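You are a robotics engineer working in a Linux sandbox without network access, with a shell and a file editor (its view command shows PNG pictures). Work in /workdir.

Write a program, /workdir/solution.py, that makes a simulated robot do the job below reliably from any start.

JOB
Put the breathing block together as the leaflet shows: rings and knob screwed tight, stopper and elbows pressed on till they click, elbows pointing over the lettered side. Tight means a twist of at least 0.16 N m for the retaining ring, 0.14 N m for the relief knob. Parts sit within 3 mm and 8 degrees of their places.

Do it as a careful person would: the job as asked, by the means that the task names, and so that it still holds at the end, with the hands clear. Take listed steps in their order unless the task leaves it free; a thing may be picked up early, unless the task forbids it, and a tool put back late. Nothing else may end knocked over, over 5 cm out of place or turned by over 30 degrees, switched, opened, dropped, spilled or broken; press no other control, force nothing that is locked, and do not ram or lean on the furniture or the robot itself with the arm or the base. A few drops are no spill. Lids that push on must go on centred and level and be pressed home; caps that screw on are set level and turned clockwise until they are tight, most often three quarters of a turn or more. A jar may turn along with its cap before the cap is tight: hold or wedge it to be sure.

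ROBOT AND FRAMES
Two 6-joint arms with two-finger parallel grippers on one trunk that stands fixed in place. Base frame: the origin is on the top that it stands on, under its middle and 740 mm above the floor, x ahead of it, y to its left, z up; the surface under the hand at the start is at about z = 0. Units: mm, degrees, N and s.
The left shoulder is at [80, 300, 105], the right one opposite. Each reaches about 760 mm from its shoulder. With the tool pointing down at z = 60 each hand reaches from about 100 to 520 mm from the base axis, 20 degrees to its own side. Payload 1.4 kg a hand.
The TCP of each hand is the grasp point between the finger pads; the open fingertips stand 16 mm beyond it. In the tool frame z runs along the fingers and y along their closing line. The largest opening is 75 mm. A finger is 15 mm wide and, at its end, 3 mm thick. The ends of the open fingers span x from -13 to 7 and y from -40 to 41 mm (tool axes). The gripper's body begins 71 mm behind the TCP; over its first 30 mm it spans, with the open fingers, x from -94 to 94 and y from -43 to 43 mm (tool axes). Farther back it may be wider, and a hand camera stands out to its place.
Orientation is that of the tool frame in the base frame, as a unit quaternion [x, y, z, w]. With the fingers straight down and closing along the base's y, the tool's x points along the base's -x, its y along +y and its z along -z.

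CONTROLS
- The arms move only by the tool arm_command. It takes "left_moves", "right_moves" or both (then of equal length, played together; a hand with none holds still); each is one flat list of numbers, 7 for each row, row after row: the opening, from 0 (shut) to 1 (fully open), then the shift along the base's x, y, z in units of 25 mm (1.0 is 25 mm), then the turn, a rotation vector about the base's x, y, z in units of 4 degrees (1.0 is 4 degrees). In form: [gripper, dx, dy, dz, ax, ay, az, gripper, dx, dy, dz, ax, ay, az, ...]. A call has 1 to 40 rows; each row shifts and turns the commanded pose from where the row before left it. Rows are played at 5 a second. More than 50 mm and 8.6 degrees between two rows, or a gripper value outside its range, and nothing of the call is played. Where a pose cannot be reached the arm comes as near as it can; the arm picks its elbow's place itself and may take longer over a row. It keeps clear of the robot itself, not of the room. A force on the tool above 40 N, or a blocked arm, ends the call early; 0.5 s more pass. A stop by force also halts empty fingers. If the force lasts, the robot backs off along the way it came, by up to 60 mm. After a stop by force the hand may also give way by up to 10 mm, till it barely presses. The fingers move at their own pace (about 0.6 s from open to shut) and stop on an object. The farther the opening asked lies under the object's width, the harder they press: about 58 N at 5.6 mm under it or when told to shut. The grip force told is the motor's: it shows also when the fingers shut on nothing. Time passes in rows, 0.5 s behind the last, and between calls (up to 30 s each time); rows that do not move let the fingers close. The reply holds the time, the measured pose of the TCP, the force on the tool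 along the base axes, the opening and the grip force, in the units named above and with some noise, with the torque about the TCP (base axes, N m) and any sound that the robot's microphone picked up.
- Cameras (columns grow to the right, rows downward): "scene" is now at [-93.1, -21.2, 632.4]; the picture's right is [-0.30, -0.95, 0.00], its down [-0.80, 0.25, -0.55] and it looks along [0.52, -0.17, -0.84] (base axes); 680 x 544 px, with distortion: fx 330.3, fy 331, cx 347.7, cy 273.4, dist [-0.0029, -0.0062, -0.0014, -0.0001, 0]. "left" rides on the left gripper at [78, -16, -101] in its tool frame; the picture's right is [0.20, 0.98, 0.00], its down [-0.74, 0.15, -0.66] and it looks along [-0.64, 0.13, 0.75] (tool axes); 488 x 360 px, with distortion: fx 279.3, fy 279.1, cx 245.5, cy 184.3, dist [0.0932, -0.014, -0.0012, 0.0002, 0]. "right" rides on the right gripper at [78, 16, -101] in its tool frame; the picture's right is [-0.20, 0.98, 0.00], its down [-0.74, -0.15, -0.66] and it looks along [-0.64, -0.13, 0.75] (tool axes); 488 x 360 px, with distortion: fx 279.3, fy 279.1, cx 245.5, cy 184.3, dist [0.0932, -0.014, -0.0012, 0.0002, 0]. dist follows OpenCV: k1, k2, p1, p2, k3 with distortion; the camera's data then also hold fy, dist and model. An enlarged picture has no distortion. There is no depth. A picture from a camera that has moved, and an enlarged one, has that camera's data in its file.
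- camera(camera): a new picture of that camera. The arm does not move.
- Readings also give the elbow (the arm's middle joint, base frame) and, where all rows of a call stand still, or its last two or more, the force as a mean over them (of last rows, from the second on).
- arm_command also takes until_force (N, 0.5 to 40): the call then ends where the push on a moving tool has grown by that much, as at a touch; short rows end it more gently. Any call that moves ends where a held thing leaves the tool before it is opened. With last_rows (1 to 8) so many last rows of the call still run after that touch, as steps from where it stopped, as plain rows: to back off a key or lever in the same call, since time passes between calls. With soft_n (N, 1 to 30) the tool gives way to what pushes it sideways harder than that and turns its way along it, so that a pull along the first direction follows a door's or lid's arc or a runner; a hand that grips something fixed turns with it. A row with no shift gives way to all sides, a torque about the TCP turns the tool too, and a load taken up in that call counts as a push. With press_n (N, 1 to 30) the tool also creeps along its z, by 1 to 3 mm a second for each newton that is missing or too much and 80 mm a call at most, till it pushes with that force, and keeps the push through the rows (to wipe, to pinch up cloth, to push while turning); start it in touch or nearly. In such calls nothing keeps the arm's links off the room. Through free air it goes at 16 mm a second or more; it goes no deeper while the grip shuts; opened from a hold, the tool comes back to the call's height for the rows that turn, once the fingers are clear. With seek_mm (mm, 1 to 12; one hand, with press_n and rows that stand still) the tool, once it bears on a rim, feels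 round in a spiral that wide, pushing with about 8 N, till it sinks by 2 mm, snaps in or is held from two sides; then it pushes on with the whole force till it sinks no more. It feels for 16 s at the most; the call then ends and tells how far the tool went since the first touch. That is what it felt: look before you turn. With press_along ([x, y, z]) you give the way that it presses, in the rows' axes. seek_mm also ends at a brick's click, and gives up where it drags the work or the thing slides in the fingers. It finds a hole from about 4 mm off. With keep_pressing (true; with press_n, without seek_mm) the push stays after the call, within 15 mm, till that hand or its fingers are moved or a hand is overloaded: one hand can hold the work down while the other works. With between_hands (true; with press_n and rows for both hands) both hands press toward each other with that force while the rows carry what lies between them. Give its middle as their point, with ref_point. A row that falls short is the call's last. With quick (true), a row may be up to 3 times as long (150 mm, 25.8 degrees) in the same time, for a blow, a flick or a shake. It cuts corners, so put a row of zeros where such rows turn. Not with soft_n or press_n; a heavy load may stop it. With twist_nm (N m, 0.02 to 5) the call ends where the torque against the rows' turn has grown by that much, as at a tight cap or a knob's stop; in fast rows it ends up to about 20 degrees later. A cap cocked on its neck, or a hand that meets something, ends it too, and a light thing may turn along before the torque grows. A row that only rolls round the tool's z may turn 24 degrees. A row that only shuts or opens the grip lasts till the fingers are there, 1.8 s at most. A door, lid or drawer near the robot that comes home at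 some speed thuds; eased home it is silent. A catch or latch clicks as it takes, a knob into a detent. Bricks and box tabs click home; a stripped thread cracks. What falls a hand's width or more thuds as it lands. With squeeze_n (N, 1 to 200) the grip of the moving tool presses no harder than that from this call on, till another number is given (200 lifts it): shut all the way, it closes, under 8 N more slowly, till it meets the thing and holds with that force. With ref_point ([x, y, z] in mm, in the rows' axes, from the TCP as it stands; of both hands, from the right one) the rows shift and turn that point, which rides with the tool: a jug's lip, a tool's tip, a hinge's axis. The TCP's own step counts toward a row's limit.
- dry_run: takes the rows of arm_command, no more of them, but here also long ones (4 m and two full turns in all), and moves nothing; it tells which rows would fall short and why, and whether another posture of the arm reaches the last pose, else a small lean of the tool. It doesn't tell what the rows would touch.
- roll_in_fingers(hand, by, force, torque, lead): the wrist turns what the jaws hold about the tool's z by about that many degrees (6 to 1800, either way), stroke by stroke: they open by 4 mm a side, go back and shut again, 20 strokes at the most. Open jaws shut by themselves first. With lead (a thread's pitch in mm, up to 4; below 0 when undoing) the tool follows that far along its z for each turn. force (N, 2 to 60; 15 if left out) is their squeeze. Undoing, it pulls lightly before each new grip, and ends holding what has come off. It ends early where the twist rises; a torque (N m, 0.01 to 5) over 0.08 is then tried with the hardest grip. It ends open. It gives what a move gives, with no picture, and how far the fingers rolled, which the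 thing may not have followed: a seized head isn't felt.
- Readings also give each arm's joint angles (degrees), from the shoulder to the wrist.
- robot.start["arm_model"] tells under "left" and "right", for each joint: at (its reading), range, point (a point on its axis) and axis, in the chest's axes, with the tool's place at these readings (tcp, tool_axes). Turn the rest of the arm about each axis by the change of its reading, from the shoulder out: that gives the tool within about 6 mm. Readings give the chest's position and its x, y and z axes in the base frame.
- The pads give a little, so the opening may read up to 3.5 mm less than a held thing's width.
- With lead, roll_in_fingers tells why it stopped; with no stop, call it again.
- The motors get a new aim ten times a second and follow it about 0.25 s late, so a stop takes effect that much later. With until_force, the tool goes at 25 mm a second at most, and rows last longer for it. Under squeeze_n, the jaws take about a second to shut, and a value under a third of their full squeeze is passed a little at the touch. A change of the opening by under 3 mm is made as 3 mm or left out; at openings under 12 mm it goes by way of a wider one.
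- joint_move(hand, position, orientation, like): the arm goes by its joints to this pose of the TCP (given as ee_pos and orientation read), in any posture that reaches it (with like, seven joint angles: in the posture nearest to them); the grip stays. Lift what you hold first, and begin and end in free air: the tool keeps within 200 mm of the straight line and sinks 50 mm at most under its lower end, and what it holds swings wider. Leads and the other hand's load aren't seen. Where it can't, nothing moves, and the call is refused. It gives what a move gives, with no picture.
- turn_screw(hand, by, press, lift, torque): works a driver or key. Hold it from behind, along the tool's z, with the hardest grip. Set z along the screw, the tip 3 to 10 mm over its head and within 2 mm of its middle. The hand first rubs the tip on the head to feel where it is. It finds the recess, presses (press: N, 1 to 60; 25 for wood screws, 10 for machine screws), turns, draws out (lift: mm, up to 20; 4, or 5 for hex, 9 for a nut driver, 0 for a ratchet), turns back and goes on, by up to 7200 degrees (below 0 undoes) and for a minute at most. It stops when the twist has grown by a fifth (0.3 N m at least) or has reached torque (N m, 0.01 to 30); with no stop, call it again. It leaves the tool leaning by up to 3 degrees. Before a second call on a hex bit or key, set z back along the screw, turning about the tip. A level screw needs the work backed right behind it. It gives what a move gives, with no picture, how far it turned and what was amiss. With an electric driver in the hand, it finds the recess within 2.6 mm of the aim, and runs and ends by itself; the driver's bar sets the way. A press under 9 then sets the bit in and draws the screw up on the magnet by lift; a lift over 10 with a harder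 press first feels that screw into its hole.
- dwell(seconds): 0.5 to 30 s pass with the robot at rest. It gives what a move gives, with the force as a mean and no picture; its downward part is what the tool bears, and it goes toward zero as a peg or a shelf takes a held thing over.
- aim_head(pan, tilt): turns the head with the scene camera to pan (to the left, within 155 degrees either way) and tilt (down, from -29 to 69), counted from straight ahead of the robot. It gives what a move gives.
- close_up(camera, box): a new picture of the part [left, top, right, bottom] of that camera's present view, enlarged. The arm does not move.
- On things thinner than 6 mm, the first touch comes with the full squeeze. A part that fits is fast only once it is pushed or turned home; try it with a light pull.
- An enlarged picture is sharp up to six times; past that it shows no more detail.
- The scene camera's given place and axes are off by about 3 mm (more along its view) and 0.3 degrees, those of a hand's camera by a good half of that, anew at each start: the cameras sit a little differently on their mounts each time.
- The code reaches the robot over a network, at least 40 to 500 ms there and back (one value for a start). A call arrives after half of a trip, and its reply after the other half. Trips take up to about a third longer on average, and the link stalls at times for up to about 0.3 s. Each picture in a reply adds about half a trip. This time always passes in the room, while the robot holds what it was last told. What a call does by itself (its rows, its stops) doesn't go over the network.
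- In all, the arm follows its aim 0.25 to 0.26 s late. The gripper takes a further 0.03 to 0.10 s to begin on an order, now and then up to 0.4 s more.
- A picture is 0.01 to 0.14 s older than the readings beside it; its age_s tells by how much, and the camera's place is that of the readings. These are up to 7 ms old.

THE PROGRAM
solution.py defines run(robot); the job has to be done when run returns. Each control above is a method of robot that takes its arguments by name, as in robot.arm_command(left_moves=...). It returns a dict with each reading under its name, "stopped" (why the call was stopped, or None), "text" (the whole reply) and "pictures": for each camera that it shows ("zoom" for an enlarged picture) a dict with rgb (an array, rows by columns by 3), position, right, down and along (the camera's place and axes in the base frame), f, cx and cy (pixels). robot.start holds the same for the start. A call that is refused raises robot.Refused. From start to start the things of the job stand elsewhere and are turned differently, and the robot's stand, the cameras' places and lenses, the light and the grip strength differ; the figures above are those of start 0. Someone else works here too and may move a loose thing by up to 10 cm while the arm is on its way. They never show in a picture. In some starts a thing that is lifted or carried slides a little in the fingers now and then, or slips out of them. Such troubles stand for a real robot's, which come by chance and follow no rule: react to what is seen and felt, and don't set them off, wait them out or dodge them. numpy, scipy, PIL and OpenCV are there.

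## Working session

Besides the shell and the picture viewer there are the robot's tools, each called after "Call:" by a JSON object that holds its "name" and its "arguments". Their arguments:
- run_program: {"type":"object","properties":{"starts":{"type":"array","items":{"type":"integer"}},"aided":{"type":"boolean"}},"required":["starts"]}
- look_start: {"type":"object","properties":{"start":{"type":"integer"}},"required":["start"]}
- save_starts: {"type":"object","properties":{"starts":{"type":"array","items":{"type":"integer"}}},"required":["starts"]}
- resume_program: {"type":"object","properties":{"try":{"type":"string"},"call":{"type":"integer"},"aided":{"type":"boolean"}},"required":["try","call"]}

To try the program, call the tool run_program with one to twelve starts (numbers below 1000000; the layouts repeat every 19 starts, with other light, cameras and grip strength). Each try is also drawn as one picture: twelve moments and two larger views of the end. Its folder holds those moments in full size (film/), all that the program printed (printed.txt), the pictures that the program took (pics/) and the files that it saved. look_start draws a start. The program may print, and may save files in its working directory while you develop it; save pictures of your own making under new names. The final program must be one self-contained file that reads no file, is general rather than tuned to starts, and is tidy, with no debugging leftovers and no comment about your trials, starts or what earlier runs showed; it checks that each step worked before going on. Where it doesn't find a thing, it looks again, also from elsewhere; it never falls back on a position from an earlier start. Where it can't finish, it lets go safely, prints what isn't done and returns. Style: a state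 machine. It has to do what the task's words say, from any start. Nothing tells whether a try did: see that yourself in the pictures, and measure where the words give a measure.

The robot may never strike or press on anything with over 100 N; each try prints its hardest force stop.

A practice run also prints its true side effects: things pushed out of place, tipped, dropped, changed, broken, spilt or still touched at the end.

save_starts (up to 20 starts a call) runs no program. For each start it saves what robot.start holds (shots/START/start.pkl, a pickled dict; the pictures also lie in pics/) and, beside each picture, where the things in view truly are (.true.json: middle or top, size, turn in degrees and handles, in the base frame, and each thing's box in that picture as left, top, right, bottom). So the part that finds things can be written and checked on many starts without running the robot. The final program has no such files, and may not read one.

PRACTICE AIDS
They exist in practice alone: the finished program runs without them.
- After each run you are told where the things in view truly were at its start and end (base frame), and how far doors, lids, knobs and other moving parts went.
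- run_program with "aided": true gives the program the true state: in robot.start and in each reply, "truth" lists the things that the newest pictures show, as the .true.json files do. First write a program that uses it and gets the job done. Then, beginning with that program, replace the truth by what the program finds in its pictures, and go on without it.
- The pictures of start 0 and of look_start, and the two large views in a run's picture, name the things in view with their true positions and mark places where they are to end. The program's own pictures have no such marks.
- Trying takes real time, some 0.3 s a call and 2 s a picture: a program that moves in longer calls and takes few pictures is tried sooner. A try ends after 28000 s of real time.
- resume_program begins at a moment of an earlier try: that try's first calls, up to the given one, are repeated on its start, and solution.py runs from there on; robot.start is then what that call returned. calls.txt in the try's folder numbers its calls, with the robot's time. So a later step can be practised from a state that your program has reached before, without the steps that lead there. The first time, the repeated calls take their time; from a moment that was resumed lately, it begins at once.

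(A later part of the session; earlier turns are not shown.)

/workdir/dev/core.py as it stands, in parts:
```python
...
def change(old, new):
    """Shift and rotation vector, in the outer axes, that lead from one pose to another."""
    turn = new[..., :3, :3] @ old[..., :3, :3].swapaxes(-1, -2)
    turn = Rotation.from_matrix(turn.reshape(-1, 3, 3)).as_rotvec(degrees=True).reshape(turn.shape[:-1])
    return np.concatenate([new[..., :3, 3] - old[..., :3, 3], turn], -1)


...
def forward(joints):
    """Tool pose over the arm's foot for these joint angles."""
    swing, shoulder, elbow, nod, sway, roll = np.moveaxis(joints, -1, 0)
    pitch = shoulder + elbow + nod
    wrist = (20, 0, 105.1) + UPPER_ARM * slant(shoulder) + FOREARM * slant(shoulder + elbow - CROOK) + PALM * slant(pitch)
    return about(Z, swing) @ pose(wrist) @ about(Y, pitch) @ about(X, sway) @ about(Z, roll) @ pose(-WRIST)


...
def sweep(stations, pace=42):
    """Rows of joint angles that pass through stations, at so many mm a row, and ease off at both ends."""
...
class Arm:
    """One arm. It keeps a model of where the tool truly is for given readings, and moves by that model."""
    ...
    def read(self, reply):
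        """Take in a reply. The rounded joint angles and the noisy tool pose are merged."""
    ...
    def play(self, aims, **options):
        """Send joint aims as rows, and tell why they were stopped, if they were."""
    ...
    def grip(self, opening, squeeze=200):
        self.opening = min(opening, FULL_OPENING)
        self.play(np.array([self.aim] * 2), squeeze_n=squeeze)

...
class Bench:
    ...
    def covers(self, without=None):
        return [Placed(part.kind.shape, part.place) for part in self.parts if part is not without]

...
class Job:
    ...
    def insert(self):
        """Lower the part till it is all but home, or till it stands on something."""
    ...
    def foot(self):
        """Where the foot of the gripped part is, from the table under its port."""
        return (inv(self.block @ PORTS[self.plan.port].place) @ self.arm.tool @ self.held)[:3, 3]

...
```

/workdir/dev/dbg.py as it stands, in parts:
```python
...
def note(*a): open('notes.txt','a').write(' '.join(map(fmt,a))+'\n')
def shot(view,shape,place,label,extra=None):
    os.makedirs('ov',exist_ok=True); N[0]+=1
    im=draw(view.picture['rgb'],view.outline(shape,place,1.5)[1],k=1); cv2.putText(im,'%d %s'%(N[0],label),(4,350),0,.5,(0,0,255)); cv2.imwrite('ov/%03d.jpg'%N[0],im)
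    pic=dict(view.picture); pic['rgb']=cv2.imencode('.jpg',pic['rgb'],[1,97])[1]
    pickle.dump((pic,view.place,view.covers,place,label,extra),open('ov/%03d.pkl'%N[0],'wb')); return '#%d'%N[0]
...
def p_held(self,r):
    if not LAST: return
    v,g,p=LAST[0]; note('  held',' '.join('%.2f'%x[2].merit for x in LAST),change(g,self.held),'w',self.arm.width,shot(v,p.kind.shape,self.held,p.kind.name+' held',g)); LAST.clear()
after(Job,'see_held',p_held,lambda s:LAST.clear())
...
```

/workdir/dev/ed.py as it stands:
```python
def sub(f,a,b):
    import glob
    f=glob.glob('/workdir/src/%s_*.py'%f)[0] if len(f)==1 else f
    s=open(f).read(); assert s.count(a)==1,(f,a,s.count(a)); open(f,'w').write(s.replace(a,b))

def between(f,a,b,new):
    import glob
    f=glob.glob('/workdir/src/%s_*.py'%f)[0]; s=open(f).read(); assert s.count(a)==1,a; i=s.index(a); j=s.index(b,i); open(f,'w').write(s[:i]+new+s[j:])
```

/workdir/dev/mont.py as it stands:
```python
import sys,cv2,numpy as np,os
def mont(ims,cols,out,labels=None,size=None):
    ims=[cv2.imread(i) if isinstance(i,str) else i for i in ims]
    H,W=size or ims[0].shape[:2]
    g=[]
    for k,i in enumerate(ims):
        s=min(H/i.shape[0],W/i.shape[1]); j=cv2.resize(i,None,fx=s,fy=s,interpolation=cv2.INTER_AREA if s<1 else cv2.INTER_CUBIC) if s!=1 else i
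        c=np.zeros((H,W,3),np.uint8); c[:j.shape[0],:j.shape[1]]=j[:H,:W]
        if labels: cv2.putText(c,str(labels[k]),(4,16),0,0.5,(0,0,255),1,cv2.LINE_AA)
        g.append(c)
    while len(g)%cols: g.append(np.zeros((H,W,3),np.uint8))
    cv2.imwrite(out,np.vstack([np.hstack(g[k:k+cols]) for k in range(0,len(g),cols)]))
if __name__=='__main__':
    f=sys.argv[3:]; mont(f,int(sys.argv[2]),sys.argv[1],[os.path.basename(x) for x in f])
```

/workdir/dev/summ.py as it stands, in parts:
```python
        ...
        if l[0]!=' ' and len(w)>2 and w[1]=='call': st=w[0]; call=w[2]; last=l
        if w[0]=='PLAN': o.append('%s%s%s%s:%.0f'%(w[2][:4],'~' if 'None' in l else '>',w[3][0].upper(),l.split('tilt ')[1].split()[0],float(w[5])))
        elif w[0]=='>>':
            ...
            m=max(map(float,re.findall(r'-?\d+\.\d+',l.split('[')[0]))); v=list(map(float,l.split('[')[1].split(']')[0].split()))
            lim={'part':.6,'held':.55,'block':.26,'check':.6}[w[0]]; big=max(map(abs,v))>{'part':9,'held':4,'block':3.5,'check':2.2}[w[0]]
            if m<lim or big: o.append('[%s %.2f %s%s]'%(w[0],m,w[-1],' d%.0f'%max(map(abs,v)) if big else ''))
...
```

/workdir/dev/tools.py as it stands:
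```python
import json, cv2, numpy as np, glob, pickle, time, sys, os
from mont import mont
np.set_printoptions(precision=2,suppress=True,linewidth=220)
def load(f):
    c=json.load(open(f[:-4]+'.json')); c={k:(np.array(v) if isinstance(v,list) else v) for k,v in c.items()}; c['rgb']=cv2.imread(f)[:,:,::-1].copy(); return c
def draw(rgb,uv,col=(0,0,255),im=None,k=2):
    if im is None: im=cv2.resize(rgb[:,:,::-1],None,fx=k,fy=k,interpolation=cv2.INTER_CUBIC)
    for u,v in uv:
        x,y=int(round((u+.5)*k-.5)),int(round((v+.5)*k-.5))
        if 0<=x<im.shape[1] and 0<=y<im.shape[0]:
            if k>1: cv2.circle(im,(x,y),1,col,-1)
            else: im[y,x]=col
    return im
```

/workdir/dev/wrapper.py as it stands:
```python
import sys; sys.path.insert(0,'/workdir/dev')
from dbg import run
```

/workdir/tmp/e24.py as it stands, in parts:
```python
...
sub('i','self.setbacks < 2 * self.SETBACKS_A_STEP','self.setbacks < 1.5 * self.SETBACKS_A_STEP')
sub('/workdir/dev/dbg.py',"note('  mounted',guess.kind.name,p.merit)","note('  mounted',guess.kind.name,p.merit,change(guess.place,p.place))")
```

```bash
cd /workdir && python3 - <<'EOF'
import sys; sys.path.insert(0,'dev')
from ed import sub
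sub('/workdir/dev/dbg.py',"v,g,p=LAST[0]; note('  held',' '.join('%.2f'%x[2].merit for x in LAST),change(g,self.held),'w',self.arm.width,shot(v,p.kind.shape,self.held,","v,g,p=LAST[0]; H=v.covers[0].place@self.held; note('  held',' '.join('%.2f'%x[2].merit for x in LAST),change(g,H),'w',self.arm.width,shot(v,p.kind.shape,H,")
sub('/workdir/dev/summ.py',"big=max(map(abs,v))>{","big=40>max(map(abs,v))>{")
sub('/workdir/dev/summ.py',"l.split('tilt ')[1].split()[0]","l.split('tilt ')[1].split('.')[0]")
EOF
awk '/CHOOSE call 6(0|1)/{f=1} f' runs/021_start33/notes.txt | grep -v "^    \[" | cut -c1-190 | head -120
```

```text
CHOOSE call 612 t 1348.40 real 2054 cpu 64 mb 307
  PLAN hose elbow right cost 1.14 at [246.7 129.8 27.1] turn -90 tilt 15.00 EXP lean 0.00
APPROACH call 612 t 1348.40 real 2054 cpu 65 mb 307
    miss [-12.3 -2.8 2.0] z 70.26 F [-0.4 0.6 1.1] w 55.60  
  part 1.03 [-0.6 -1.2 0.8 0.4 0.4 0.8] #153
    miss [-10.8 -2.0 0.1] z 50.23 F [-0.8 -0.2 0.4] w 44.60  
  part 1.07 [1.5 -1.3 -0.5 -0.2 -0.0 0.0] #154
GRASP call 617 t 1364.20 real 2064 cpu 65 mb 307
    miss [-6.0 -2.8 5.3] z 47.87 F [-0.4 -2.0 8.3] w 44.60  
>> GRASP: the fingers met something beside the hose elbow
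RECOVER call 618 t 1366.60 real 2066 cpu 65 mb 307
    miss [-6.1 -1.2 -1.1] z 67.14 F [-1.6 -5.4 -1.7] w 44.60  
SURVEY call 619 t 1368.80 real 2068 cpu 65 mb 307
    miss [-5.7 -6.5 -5.8] z 186.24 F [3.2 2.5 -2.3] w 44.60  
  mounted flow sensor 1.05 [0.3 0.0 0.1 -0.0 0.1 0.0]
  mounted flow sensor 1.03 [0.9 0.2 0.1 0.0 0.1 -0.0]
  block [319.1 -203.7] 130.63 2 True views 11 weak [] lack ['hose elbow']
CHOOSE call 632 t 1380.00 real 2172 cpu 133 mb 481
SEARCH call 632 t 1380.00 real 2172 cpu 133 mb 481
    miss [-2.4 3.1 -2.0] z 114.08 F [0.0 0.3 1.5] w 27.00  
    miss [2.3 3.1 3.9] z 185.69 F [-0.7 -0.6 2.2] w 27.00  
    miss [4.2 0.5 -0.1] z 181.63 F [1.2 -1.3 1.0] w 27.00  
    miss [-4.6 -5.0 -1.5] z 109.84 F [-0.2 1.0 -1.6] w 44.60  
    miss [-7.4 -2.5 2.9] z 114.46 F [-0.5 -0.4 0.2] w 44.60  
    miss [-1.0 -14.6 4.3] z 196.55 F [1.6 0.9 0.2] w 44.60  
CHOOSE call 650 t 1537.70 real 2268 cpu 152 mb 481
  PLAN hose elbow right cost 8.30 at [296.8 -609.3 27.2] turn 105 tilt 12.50 None lean 0.00 [300.0 -520.0 27.0] 0.00
APPROACH call 650 t 1537.70 real 2270 cpu 153 mb 481
  part 0.86 [1.1 2.7 2.6 -1.2 -0.5 0.7] #155
  part 0.89 [0.4 1.0 -0.1 0.0 -0.1 0.2] #156
GRASP call 654 t 1548.40 real 2277 cpu 154 mb 481
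    miss [-0.4 1.6 -1.5] z 44.18 F [0.5 -1.3 0.3] w 44.60  
    miss [-0.5 0.9 -1.1] z 30.86 F [-0.4 -0.2 1.2] w 44.60  
    miss [0.2 0.6 -0.6] z 28.38 F [-0.1 -0.1 1.6] w 44.60  
    miss [0.5 0.5 -1.0] z 27.90 F [-3.0 2.3 0.6] w 32.90  
LIFT call 658 t 1556.00 real 2282 cpu 154 mb 481
  held 0.88 0.88 0.88 0.88 [1.4 -0.8 62.4 -1.2 -167.3 -1.5] w 32.90 #157
SET_DOWN call 660 t 1558.10 real 2286 cpu 154 mb 481
    miss [-2.9 -1.0 -1.5] z 38.85 F [-1.0 1.0 0.0] w 32.90  
  held 0.89 0.89 0.89 0.89 [1.3 -0.2 62.1 0.1 -167.3 -0.4] w 32.90 #158
    miss [-1.7 -1.5 -0.6] z 31.79 F [-2.2 1.8 -0.7] w 32.90  
    miss [-1.4 0.2 -1.9] z 28.55 F [2.1 -1.9 0.4] w 32.90  
    miss [-1.4 0.1 -1.4] z 27.49 F [1.5 -1.5 1.3] w 32.90  
    miss [-1.5 0.3 -0.4] z 27.03 F [0.1 -2.0 4.2] w 32.90  
    miss [-1.6 0.5 -0.7] z 26.68 F [-0.5 -0.5 0.2] w 42.90  
    miss [-1.3 -0.4 -1.9] z 66.12 F [-0.5 -0.2 -1.8] w 42.90  
>> The hose elbow is put down for a new grip.
SURVEY call 668 t 1574.60 real 2307 cpu 154 mb 481
    miss [4.1 -19.0 4.7] z 196.96 F [-0.3 -1.2 0.7] w 42.90  
  mounted flow sensor 1.06 [0.3 0.0 0.1 0.0 0.1 0.0]
  mounted flow sensor 1.03 [0.9 0.2 0.1 0.0 0.1 0.0]
  block [319.1 -203.7] 130.62 2 True views 4 weak [('hose elbow', 0.7, 90, None)] lack []
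CHOOSE call 673 t 1580.40 real 2341 cpu 179 mb 481
  PLAN hose elbow right cost 2.72 at [298.5 -521.9 27.5] turn -90 tilt 2.50 EXP lean 0.00
APPROACH call 673 t 1580.40 real 2341 cpu 179 mb 481
  part 1.02 [1.2 2.5 1.4 -0.6 -0.6 1.2] #159
  part 0.98 [-0.7 0.5 0.0 0.0 0.1 0.0] #160
GRASP call 678 t 1620.60 real 2364 cpu 180 mb 481
    miss [-0.2 -0.5 -0.2] z 45.66 F [0.7 -0.6 1.0] w 44.80  
    miss [-1.2 -0.1 -0.3] z 32.20 F [0.3 -1.2 1.2] w 44.80  
    miss [-1.0 0.1 -0.2] z 29.30 F [-1.1 0.4 1.3] w 44.80  
    miss [-1.1 0.5 -1.8] z 27.69 F [1.2 -0.8 1.1] w 33.20  
LIFT call 682 t 1628.20 real 2370 cpu 180 mb 481
  held 1.20 1.20 1.20 1.20 [0.7 -0.5 64.1 2.6 -176.3 -0.8] w 33.20 #161
CARRY call 684 t 1630.60 real 2373 cpu 180 mb 481
    miss [-12.5 1.1 0.9] z 99.33 F [0.5 0.4 -0.4] w 33.20  
  block 0.42 [0.1 0.2 -0.6 -0.1 0.0 0.0] foot [8.8 8.6 82.6] #162
  held 1.20 1.20 1.20 1.20 [0.8 0.0 63.7 -0.2 -176.3 0.1] w 33.20 #163
ALIGN call 687 t 1637.50 real 2383 cpu 180 mb 481
  held 1.21 1.21 1.21 1.21 [0.8 0.0 63.8 -0.0 -176.3 0.1] w 33.20 #164
  block 0.43 [0.3 -0.3 0.4 -0.0 -0.0 -0.1] foot [6.9 5.9 74.5] #165
  held 1.24 1.24 1.24 1.24 [0.7 0.0 63.9 -0.0 -176.4 0.0] w 33.20 #166
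  block 0.42 [-0.4 -0.6 -0.1 -0.0 0.1 -0.1] foot [4.7 3.1 69.1] #167
>> Lifting to try again: the hose elbow is 6 mm off its port.
  held 1.16 1.16 1.16 1.17 [0.8 -0.0 63.8 0.2 -176.3 -0.0] w 33.20 #168
ALIGN call 695 t 1647.20 real 2394 cpu 181 mb 481
  held 1.14 1.14 1.14 1.14 [0.9 0.0 63.7 0.0 -176.3 0.1] w 33.20 #169
  block 0.43 [0.2 0.3 -0.3 -0.2 0.0 0.0] foot [-0.5 2.1 74.8] #170
  held 1.18 1.18 1.19 1.18 [0.9 -0.0 63.7 0.0 -176.3 -0.0] w 33.20 #171
  block 0.42 [-0.3 0.7 0.5 -0.2 0.1 0.0] foot [-0.3 0.5 70.5] #172
INSERT call 701 t 1652.70 real 2402 cpu 182 mb 481
PRESS call 705 t 1662.40 real 2411 cpu 182 mb 481
RELEASE call 711 t 1671.00 real 2431 cpu 182 mb 481
CHECK call 713 t 1675.70 real 2438 cpu 182 mb 481
  block 0.42 [0.1 0.3 0.0 -0.0 -0.0 0.1] foot  #173
>> The hose elbow is on the EXP port.
  check hose elbow 1.16 [0.2 0.1 0.3 0.5 -0.4 -0.3] #174
SURVEY call 715 t 1675.70 real 2439 cpu 182 mb 481
    miss [-8.8 -17.2 1.3] z 193.66 F [2.6 2.4 -2.4] w 42.90  
  mounted flow sensor 1.03 [0.9 0.1 0.1 0.0 0.1 -0.0]
  mounted hose elbow 1.31 [0.3 0.3 0.1 -0.0 -0.1 -1.2]
  block [319.1 -203.6] 130.62 2 True views 4 weak [('hose elbow', 0.7, 90, None)] lack []
CHOOSE call 720 t 1685.80 real 2472 cpu 205 mb 481
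  PLAN hose elbow right cost 31.67 at [188.0 -681.3 17.0] turn 0 tilt 10.00 None lean 90.10 [269.1 -443.3 25.0] 90.00
APPROACH call 720 t 1685.80 real 2472 cpu 206 mb 481
    miss [1.0 -13.1 -2.6] z 58.75 F [-0.3 2.8 0.0] w 55.90  
  part 0.06 [10.6 6.5 6.2 -0.0 0.0 -2.9] #175
>> APPROACH: the hose elbow is not where it was
RECOVER call 722 t 1719.20 real 2491 cpu 206 mb 481
    miss [0.1 -9.7 -3.2] z 58.13 F [1.1 -4.1 1.0] w 55.90  
SURVEY call 723 t 1721.30 real 2492 cpu 206 mb 481
    miss [-0.1 -9.2 4.0] z 196.26 F [-1.2 -1.3 0.4] w 55.90  
  mounted flow sensor 1.01 [0.8 0.1 0.1 0.0 0.1 0.0]
  mounted hose elbow 1.30 [0.3 0.3 0.1 -0.0 -0.1 -1.1]
  block [319.1 -203.6] 130.62 2 True views 12 weak [] lack ['hose elbow']
CHOOSE call 736 t 1728.00 real 2592 cpu 276 mb 506
SEARCH call 736 t 1728.00 real 2592 cpu 276 mb 506
    miss [4.3 2.0 1.7] z 115.76 F [-0.2 -0.1 1.5] w 27.00  
    miss [0.5 5.2 -1.1] z 180.63 F [3.4 -3.0 -3.7] w 27.00  
    miss [-6.8 0.8 -3.7] z 111.35 F [-0.9 0.1 1.2] w 55.90  
    miss [-7.0 0.4 -0.3] z 113.58 F [-0.3 -0.9 -0.1] w 55.90  
    miss [-0.1 -14.0 2.2] z 194.48 F [1.1 0.9 -2.2] w 55.90  
    miss [-3.7 4.2 0.5] z 119.30 F [0.3 -1.0 0.6] w 55.90  
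    miss [1.8 -21.2 1.1] z 193.42 F [3.7 3.6 -3.6] w 55.90  
    miss [-11.6 -6.8 -4.9] z 132.19 F [0.6 -0.9 1.7] w 55.90  
    miss [-8.9 -5.3 -1.3] z 129.10 F [0.9 -0.3 1.3] w 55.90  
    miss [-4.0 -22.5 -1.7] z 190.60 F [4.2 4.0 -2.7] w 55.90  
CHOOSE call 764 t 1943.70 real 2736 cpu 305 mb 506
  PLAN hose elbow left cost inf at [361.0 -231.4 57.0] turn 0 tilt -50.00 INSP lean -90.00
  PLAN hose elbow right cost 50.78 at [361.0 -231.4 57.0] turn 180 tilt 20.00 None lean -90.00 [315.1 -508.4 25.0] -90.00
```

```bash
cd /workdir && awk '/ call /{st=$1; c=$3} /PLAN/{print c,$2,$3,$4} /miss/ && (st=="SURVEY"||st=="APPROACH"||st=="CARRY"||st=="CALIBRATE") {print "   ",st,$2,$3,$4}' runs/021_start33/notes.txt | head -90 | paste - - - | cut -c1-200; for f in runs/02[01]*/notes.txt; do echo -n "$f "; awk '/ call /{st=$1} /miss/ && (st=="SURVEY"||st=="APPROACH"||st=="CARRY") {gsub(/[\[\]]/,""); d=sqrt($2*$2+$3*$3+$4*$4); if(d>m[st])m[st]=d; n[st]++} END{for(k in m) printf "%s %d %.0f  ",k,n[k],m[k]; print ""}' $f; done
```

```text
    SURVEY [2.5 -4.2 -1.9]	    SURVEY [2.7 1.0 6.1]	44 valve seat right
74 valve seat right	105 valve disc right	    CARRY [-3.0 2.7 -0.5]
135 valve disc right	166 valve dome right	196 valve dome right
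    APPROACH [-4.2 -1.4 -1.3]	    APPROACH [-3.3 -1.7 -1.5]	    SURVEY [-3.2 -4.9 0.7]
227 retaining ring right	    APPROACH [-6.4 -0.2 -3.6]	    SURVEY [-0.8 -5.5 0.1]
302 retaining ring right	    APPROACH [-6.4 -1.1 -0.9]	    APPROACH [-4.8 -2.4 0.3]
    CARRY [-0.5 -3.3 4.2]	    SURVEY [-4.8 -11.3 -4.6]	380 relief poppet right
    APPROACH [-5.2 -0.2 0.5]	    APPROACH [-5.9 -1.7 -2.1]	    CARRY [1.9 -3.4 7.6]
    SURVEY [-5.5 -12.5 -7.9]	412 relief spring left	    APPROACH [3.5 -1.3 4.2]
    SURVEY [2.8 -3.1 0.5]	444 relief knob right	    APPROACH [0.0 1.0 -4.5]
    APPROACH [-1.9 -0.3 -4.3]	    CARRY [-5.9 -2.2 2.3]	    SURVEY [-5.2 -12.7 -6.1]
520 flow sensor right	    APPROACH [-1.1 -6.7 -1.7]	    APPROACH [-1.7 -1.3 -4.1]
    CARRY [-12.2 -1.9 0.7]	    SURVEY [-4.5 -10.7 -0.9]	558 flow sensor left
581 flow sensor right	    APPROACH [-7.1 -2.8 2.0]	    APPROACH [-4.3 -2.1 0.7]
    CARRY [2.6 -6.4 0.8]	    SURVEY [-6.5 -14.9 -0.1]	612 hose elbow right
    APPROACH [-12.3 -2.8 2.0]	    APPROACH [-10.8 -2.0 0.1]	    SURVEY [-5.7 -6.5 -5.8]
650 hose elbow right	    SURVEY [4.1 -19.0 4.7]	673 hose elbow right
    CARRY [-12.5 1.1 0.9]	    SURVEY [-8.8 -17.2 1.3]	720 hose elbow right
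    APPROACH [1.0 -13.1 -2.6]	    SURVEY [-0.1 -9.2 4.0]	764 hose elbow left
764 hose elbow right	    APPROACH [-8.7 -5.9 -3.8]	    SURVEY [-3.7 -23.6 1.8]
786 hose elbow left	786 hose elbow left	786 hose elbow left
803 hose elbow left	    SURVEY [3.1 -4.0 3.4]	
runs/020_start19/notes.txt CARRY 2 7  APPROACH 14 6  SURVEY 10 11  
runs/020_start22/notes.txt CARRY 4 8  APPROACH 8 9  SURVEY 6 9  
runs/020_start23/notes.txt CARRY 1 5  APPROACH 4 7  SURVEY 11 6  
runs/020_start29/notes.txt APPROACH 5 9  CARRY 3 6  SURVEY 10 9  
runs/020_start32/notes.txt APPROACH 4 6  SURVEY 12 8  
runs/020_start34/notes.txt CARRY 1 4  APPROACH 6 6  SURVEY 12 9  
runs/021_start20/notes.txt APPROACH 6 7  CARRY 6 8  SURVEY 14 15  
runs/021_start24/notes.txt APPROACH 3 6  CARRY 3 5  SURVEY 10 8  
runs/021_start25/notes.txt CARRY 1 6  APPROACH 5 5  SURVEY 11 9  
runs/021_start26/notes.txt CARRY 6 7  APPROACH 9 8  SURVEY 16 20  
runs/021_start27/notes.txt APPROACH 6 8  SURVEY 12 12  
runs/021_start30/notes.txt APPROACH 2 7  CARRY 2 6  SURVEY 8 11  
runs/021_start31/notes.txt APPROACH 2 5  SURVEY 11 6  
runs/021_start33/notes.txt APPROACH 18 13  CARRY 7 13  SURVEY 16 24  
```

```bash
cd /workdir && sed -n '160,200p' runs/021_start33/calls.txt | cut -c1-260; for f in 021_start26 021_start20 020_start19; do awk '/ call /{st=$1; c=$3} /PLAN/{printf "\n%s %s %s: ", c,$3,$4} /stopped/{printf "STOP "} /miss/ && (st=="SURVEY") {printf "%s %s %s ",$2,$3,$4}' runs/$f/notes.txt | paste - - - ; echo; done
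```

```text
160 335.4 s arm_command
161 336.0 s camera
162 336.7 s close_up
163 344.1 s arm_command
164 344.6 s close_up
165 345.4 s close_up
166 346.1 s close_up
167 353.4 s arm_command
168 353.9 s close_up
169 355.9 s arm_command
170 356.4 s close_up
171 358.2 s arm_command
172 360.0 s arm_command
173 361.4 s arm_command
174 363.9 s arm_command
175 366.1 s arm_command
176 366.6 s close_up
177 371.5 s arm_command
178 371.9 s camera
179 372.7 s close_up
180 375.5 s arm_command
181 375.9 s close_up
182 377.0 s camera
183 378.7 s arm_command
184 379.2 s close_up
185 380.2 s camera
186 382.6 s arm_command
187 384.9 s arm_command
188 386.9 s arm_command
189 388.6 s arm_command
190 391.1 s arm_command
191 391.5 s camera
192 392.2 s close_up
193 399.6 s arm_command
194 400.1 s close_up
195 401.0 s close_up
196 401.8 s close_up
197 411.7 s arm_command
198 412.8 s arm_command
199 413.3 s close_up
200 415.2 s arm_command
	44 seat right: 	74 seat right: 
104 disc right: 	134 disc right: [4.9 -1.0 0.5] 	165 dome right: [5.3 -2.0 1.5] 
195 dome right: [6.0 -0.6 0.6] 	225 ring right: [5.3 -0.7 4.0] 	300 ring right: [10.7 -1.7 2.6] 
375 poppet right: [16.6 -4.8 9.3] 	407 spring right: [16.6 -7.6 4.7] 	440 knob right: [14.6 -6.5 5.5] 
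516 sensor right: [11.7 -1.6 3.4] 	546 sensor right: [9.2 -5.0 2.8] 	577 elbow right: [8.7 -1.4 3.5] 
614 elbow right: [9.2 -2.2 0.6] 	654 elbow right: [6.5 -4.5 2.5] 	692 stopper right: [10.4 -12.4 3.9] 
735 elbow right: [10.0 -0.6 2.5] 	772 elbow right: [9.6 -7.6 2.7] 	

[3.6 -1.5 1.3] 	43 seat right: [-7.8 3.5 0.8] 	73 seat right: 
103 disc right: [3.6 2.0 1.4] 	134 disc right: 	164 dome right: 
194 dome left: [-0.7 -6.4 -0.2] 	225 ring right: [-0.8 -4.1 1.0] 	300 ring left: [5.1 -8.6 -0.9] 
385 poppet right: [-2.0 -4.3 0.6] 	417 spring right: [-4.5 -2.4 1.2] 	450 knob right: [-2.4 -5.8 1.7] 
525 sensor right: [2.3 -8.2 3.1] 	555 sensor right: [3.8 -6.7 0.0] 	586 elbow right: [4.4 -12.4 2.3] 
624 elbow right: [2.5 -10.4 2.7] 	664 stopper right: [5.2 -13.3 3.1] 	689 stopper right: STOP STOP 
704 stopper right: 	728 stopper right: 	

	44 seat right: 	74 seat right: 
105 disc right: [4.5 -2.2 3.2] 	135 disc right: [5.9 -3.1 0.8] 	166 dome right: [10.4 -3.6 -0.5] 
197 dome right: [4.8 -0.4 0.2] 	227 ring right: STOP 	296 ring right: STOP [4.6 -0.6 2.1] 
367 poppet right: [1.8 4.0 2.3] 	400 spring right: 	433 knob right: STOP 
500 sensor right: [3.6 -0.6 3.0] 	530 sensor right: [3.8 -1.3 0.5] 	561 elbow right: 
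598 elbow right: [10.1 -1.6 3.2] 	635 stopper right: [8.7 -3.0 1.9] 	
```

```bash
cd /workdir && cat > solution.py <<'EOF'
import sys; sys.path.insert(0,'/workdir/dev')
from core import *
np.set_printoptions(precision=2,suppress=True,linewidth=200)
def note(*a): open('notes.txt','a').write(' '.join(map(str,a))+'\n')
def run(robot):
    a=Arm(robot,'right'); A=np.array([-20.,-12,97,68,0,0]); B=np.array([-140,30,50,70,0,0.]); C=np.array([20.,20,70,60,20,80])
    def go(*st):
        r=a.play(np.vstack([sweep([a.aim,*st])]+[st[-1]]))
        if r: note('stop',r)
        for l in a.reply['text'].split('\n'):
            if 'reach' in l or 'short' in l: note(l)
    def rep(tag): note(tag,change(forward(A),forward(a.joints)),a.joints-A)
    go(A); rep('first')
    for i in range(4): go(B); go(A); rep('park')
    for i in range(4): go(C); go(B); go(A); rep('loop')
    for i in range(3):
        for k in range(10): a.play(np.array([a.aim]*2))
        go(B); go(A); rep('zero')
    for i in range(3):
        for k in range(5): a.grip(30,40); a.grip(60)
        go(B); go(A); rep('grip')
    for i in range(3):
        for k in range(5): go(A+[0,0,0,0,20,90]); go(A+[0,0,0,0,-20,-90])
        go(A); go(B); go(A); rep('roll')
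    T=a.foot@forward(A)
    r=robot.joint_move(hand='right',position=T[:3,3].tolist(),orientation=Rotation.from_matrix(T[:3,:3]).as_quat().tolist()); a.read(r); note(r['text'][-300:]); rep('jm')
    go(B); go(A); rep('after')
    go(B); T=a.foot@forward(B); t=a.reply['t']
    r=robot.joint_move(hand='right',position=T[:3,3].tolist(),orientation=Rotation.from_matrix(T[:3,:3]).as_quat().tolist()); a.read(r); note(r['t']-t,a.joints-B)
    go(A); rep('after')
EOF
```

```text
(no output)
```

Call:
{"name": "run_program", "arguments": {"starts": [33]}}

```text
start 33: the program ran to its end; ended at 554 s after 138 calls; force stops 0; side effects: none; picture: runs/022_start33/film.png
truly, at the start (base frame, mm): breathing block middle [318.0, -202.0, 31.0], turned 130.0 degrees; valve seat middle [238.0, 28.0, 29.0], turned -7.0 degrees; valve disc middle [235.0, 83.0, 14.0], turned -90.0 degrees; valve dome middle [311.0, -21.0, 27.0], turned 149.0 degrees; flow sensor middle [462.0, 154.0, 8.0], turned -90.0 degrees; valve seat middle [239.0, -428.0, 29.0], turned -92.0 degrees; valve disc middle [236.0, -508.0, 14.0], turned -92.0 degrees; valve dome middle [315.0, -431.0, 27.0], turned -92.0 degrees; flow sensor middle [232.0, -606.0, 22.0], turned -97.0 degrees; relief poppet middle [417.0, 1.0, 24.0], turned 11.0 degrees; relief spring middle [381.0, 176.0, 23.0], turned 95.0 degrees; retaining ring middle [313.0, 87.0, 16.0], turned -90.0 degrees; hose elbow middle [248.0, 140.0, 27.0], turned 172.0 degrees; retaining ring middle [318.0, -506.0, 16.0], turned -4.0 degrees; hose elbow middle [288.0, -600.0, 27.0], turned -124.0 degrees; relief knob middle [392.0, -442.0, 24.0], turned -92.0 degrees
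truly, at the end (base frame, mm): breathing block middle [318.0, -202.0, 31.0], turned 130.0 degrees; valve seat middle [238.0, 28.0, 29.0], turned -7.0 degrees; valve disc middle [235.0, 83.0, 14.0], turned -90.0 degrees; valve dome middle [311.0, -21.0, 27.0], turned 149.0 degrees; flow sensor middle [462.0, 154.0, 8.0], turned -90.0 degrees; valve seat middle [239.0, -428.0, 29.0], turned -92.0 degrees; valve disc middle [236.0, -508.0, 14.0], turned -92.0 degrees; valve dome middle [315.0, -431.0, 27.0], turned -92.0 degrees; relief poppet middle [417.0, 1.0, 24.0], turned 11.0 degrees; relief spring middle [381.0, 176.0, 23.0], turned 95.0 degrees; retaining ring middle [313.0, 87.0, 16.0], turned -90.0 degrees; hose elbow middle [248.0, 140.0, 27.0], turned 172.0 degrees; retaining ring middle [318.0, -506.0, 16.0], turned -4.0 degrees; hose elbow middle [288.0, -600.0, 27.0], turned -124.0 degrees; relief knob middle [392.0, -442.0, 24.0], turned -92.0 degrees; port stopper middle [419.0, -516.0, 19.0], turned 33.0 degrees
```

```bash
cd /workdir && cp dev/wrapper.py solution.py; cat runs/022*/notes.txt
```

```text
first [-1.75  0.55 -1.51  0.36  1.1   0.66] [-0.09  0.6  -0.43  0.99 -0.3  -0.69]
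park [-0.41  1.88 -1.21  0.44  0.6   0.2 ] [ 0.21  0.36 -0.2   0.54 -0.19  0.11]
park [-0.73  2.   -0.97  0.43  0.49  0.02] [ 0.22  0.21 -0.11  0.5  -0.12  0.29]
park [-2.2   0.05 -0.61  0.38  0.29 -0.39] [-0.3  -0.1   0.11  0.4  -0.19  0.2 ]
park [-1.23  0.87 -0.82  0.44  0.45 -0.54] [-0.    0.17 -0.1   0.5   0.01  0.59]
loop [-0.64  0.91 -0.94  0.31  0.64 -0.18] [ 0.13  0.41 -0.3   0.6   0.07  0.31]
loop [ 0.1  -2.43 -1.27  0.28  0.65 -0.57] [-0.48  0.76 -0.49  0.43  0.01  0.1 ]
loop [-0.27 -0.46  2.77  0.54  0.3  -0.69] [-0.31  0.61 -1.27  1.13 -0.19  0.52]
loop [ 0.04 -1.79 -0.82  0.52  0.65 -0.78] [-0.47  0.81 -0.66  0.64 -0.1   0.39]
zero [ 2.14 -0.47 -1.84  0.56  0.61 -0.49] [-0.08  1.03 -0.58  0.31 -0.1   0.51]
zero [ 0.34 -2.24 -0.65  0.53  0.53 -0.58] [-0.61  0.81 -0.67  0.54 -0.3   0.12]
zero [ 0.14 -2.79 -0.18  0.47  0.37 -0.88] [-0.7   0.69 -0.64  0.46 -0.2   0.3 ]
grip [-0.53 -0.66  0.88  0.55  0.7  -0.44] [-0.32  0.8  -1.07  1.13 -0.19  0.23]
grip [ 0.32 -0.09  0.28  0.43  0.41 -0.43] [-0.12  0.59 -0.68  0.63 -0.1   0.39]
grip [-1.58 -1.53 -0.4   0.54  0.64 -0.86] [-0.55  0.5  -0.52  0.8  -0.12  0.41]
roll [ 0.34  1.89 -0.12  0.56  0.43 -0.26] [ 0.23  0.48 -0.51  0.63 -0.12  0.61]
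roll [ 0.01  3.26 -1.77  0.59  0.62  0.02] [ 0.49  0.38 -0.09  0.49 -0.1   0.57]
roll [ 0.36  1.77  0.19  0.58  0.53 -0.27] [ 0.22  0.61 -0.71  0.8  -0.11  0.6 ]
oment: [0.0, 0.03, -0.03]
right_grip_width: 60.2
right_gripper_force: 0.0
right_joint angles: [-20.0, -11.6, 0.0, 96.6, 68.7, 89.9, 0.5]
right_elbow: [28.9, -289.0, 364.0]
chest position: [0.1, -0.1, 105.0]
chest axes: [[1.0, 0.0, 0.0], [0.0, 1.0, 0.0], [0.0, 0.0, 1.0]]
head pan, tilt: [-21.2, 55.8]
jm [-0.92  1.28 -0.62  0.58  0.59 -0.37] [ 0.03  0.39 -0.37  0.73 -0.13  0.51]
after [ 0.12 -0.19 -1.55  0.43  0.6  -0.48] [-0.1   0.59 -0.29  0.41 -0.    0.42]
1.1000000000000227 [ 0.04 -0.5   0.57 -0.13  0.07  0.3 ]
after [-1.96  0.22 -1.93  0.48  0.65 -0.43] [-0.21  0.19  0.1   0.49 -0.11  0.3 ]
```

```bash
cd /workdir && ls runs/021_start33/pics | wc -l; ls runs/021_start33/pics | tail -5; cat dev/tools.py; sed -n '618,636p' runs/021_start33/calls.txt; du -sh runs; df -h /workdir | tail -1
```

```text
706
927_zoom.png
928_zoom.json
928_zoom.png
929_zoom.json
929_zoom.png
import json, cv2, numpy as np, glob, pickle, time, sys, os
from mont import mont
np.set_printoptions(precision=2,suppress=True,linewidth=220)
def load(f):
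    c=json.load(open(f[:-4]+'.json')); c={k:(np.array(v) if isinstance(v,list) else v) for k,v in c.items()}; c['rgb']=cv2.imread(f)[:,:,::-1].copy(); return c
def draw(rgb,uv,col=(0,0,255),im=None,k=2):
    if im is None: im=cv2.resize(rgb[:,:,::-1],None,fx=k,fy=k,interpolation=cv2.INTER_CUBIC)
    for u,v in uv:
        x,y=int(round((u+.5)*k-.5)),int(round((v+.5)*k-.5))
        if 0<=x<im.shape[1] and 0<=y<im.shape[0]:
            if k>1: cv2.circle(im,(x,y),1,col,-1)
            else: im[y,x]=col
    return im
618 1366.6 s arm_command
619 1368.8 s arm_command
620 1377.8 s arm_command
621 1380.0 s arm_command
622 1380.5 s close_up
623 1381.4 s close_up
624 1382.2 s close_up
625 1401.6 s close_up
626 1402.2 s close_up
627 1403.0 s close_up
628 1403.8 s close_up
629 1404.5 s close_up
630 1405.2 s close_up
631 1405.9 s close_up
632 1406.7 s close_up
633 1445.2 s arm_command
634 1445.8 s camera
635 1457.0 s arm_command
636 1457.5 s camera
2.6G	runs
/dev/vda        252G  4.1G   78G   6% /
```

```bash
cd /workdir && cat runs/021_start33/pics/928_zoom.json | head -c 900; echo; python3 - <<'EOF'
import json,glob
for f in sorted(glob.glob('runs/021_start33/pics/*.json')):
    d=json.load(open(f)); n=int(f.split('/')[-1][:3])
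    if 630<n<690: print(f.split('/')[-1][:-5],[round(x) for x in d['position']],round(d['f']),end=' | ')
EOF
```

```text
{"position": [-92.6, -26.0, 634.8], "right": [-0.361, -0.9326, 0.0], "down": [-0.7632, 0.2954, -0.5747], "along": [0.5359, -0.2074, -0.8184], "f": 1377.6, "cx": 386.6, "cy": 614.1, "age_s": 0.018}
633_zoom [-93, -26, 635] 1139 | 634_zoom [-93, -26, 635] 1042 | 635_zoom [-93, -26, 635] 1222 | 638_zoom [167, -69, 160] 949 | 640_zoom [170, -68, 140] 1103 | 647_zoom [174, -69, 157] 962 | 649_right [308, -257, 181] 279 | 650_zoom [309, -258, 181] 968 | 652_zoom [307, -254, 174] 968 | 653_right [307, -254, 173] 279 | 655_zoom [306, -253, 169] 967 | 656_right [306, -253, 169] 279 | 662_right [304, -251, 180] 279 | 663_zoom [304, -251, 180] 1012 | 665_zoom [-93, -26, 635] 1139 | 666_zoom [-93, -26, 635] 1042 | 667_zoom [-93, -26, 635] 1222 | 670_zoom [194, 33, 160] 532 | 672_zoom [196, 33, 141] 559 | 677_zoom [-93, -26, 635] 1139 | 678_zoom [-93, -26, 635] 1042 | 679_zoom [-93, -26, 635] 1222 | 680_zoom [-93, -26, 635] 1070 | 682_zoom [-93, -26, 635] 964 | 683_zoom [-93, -26, 635] 884 | 684_zoom [-93, -26, 635] 788 | 685_zoom [-93, -26, 635] 1422 | 686_zoom [-93, -26, 635] 1455 | 687_zoom [-93, -26, 635] 1378 | 688_zoom [-93, -26, 635] 1296 | 
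```

```bash
cd /workdir && python3 dev/mont.py tmp/m.png 2 runs/021_start33/pics/666_zoom.png runs/021_start33/pics/678_zoom.png
```

```text
(no output)
```

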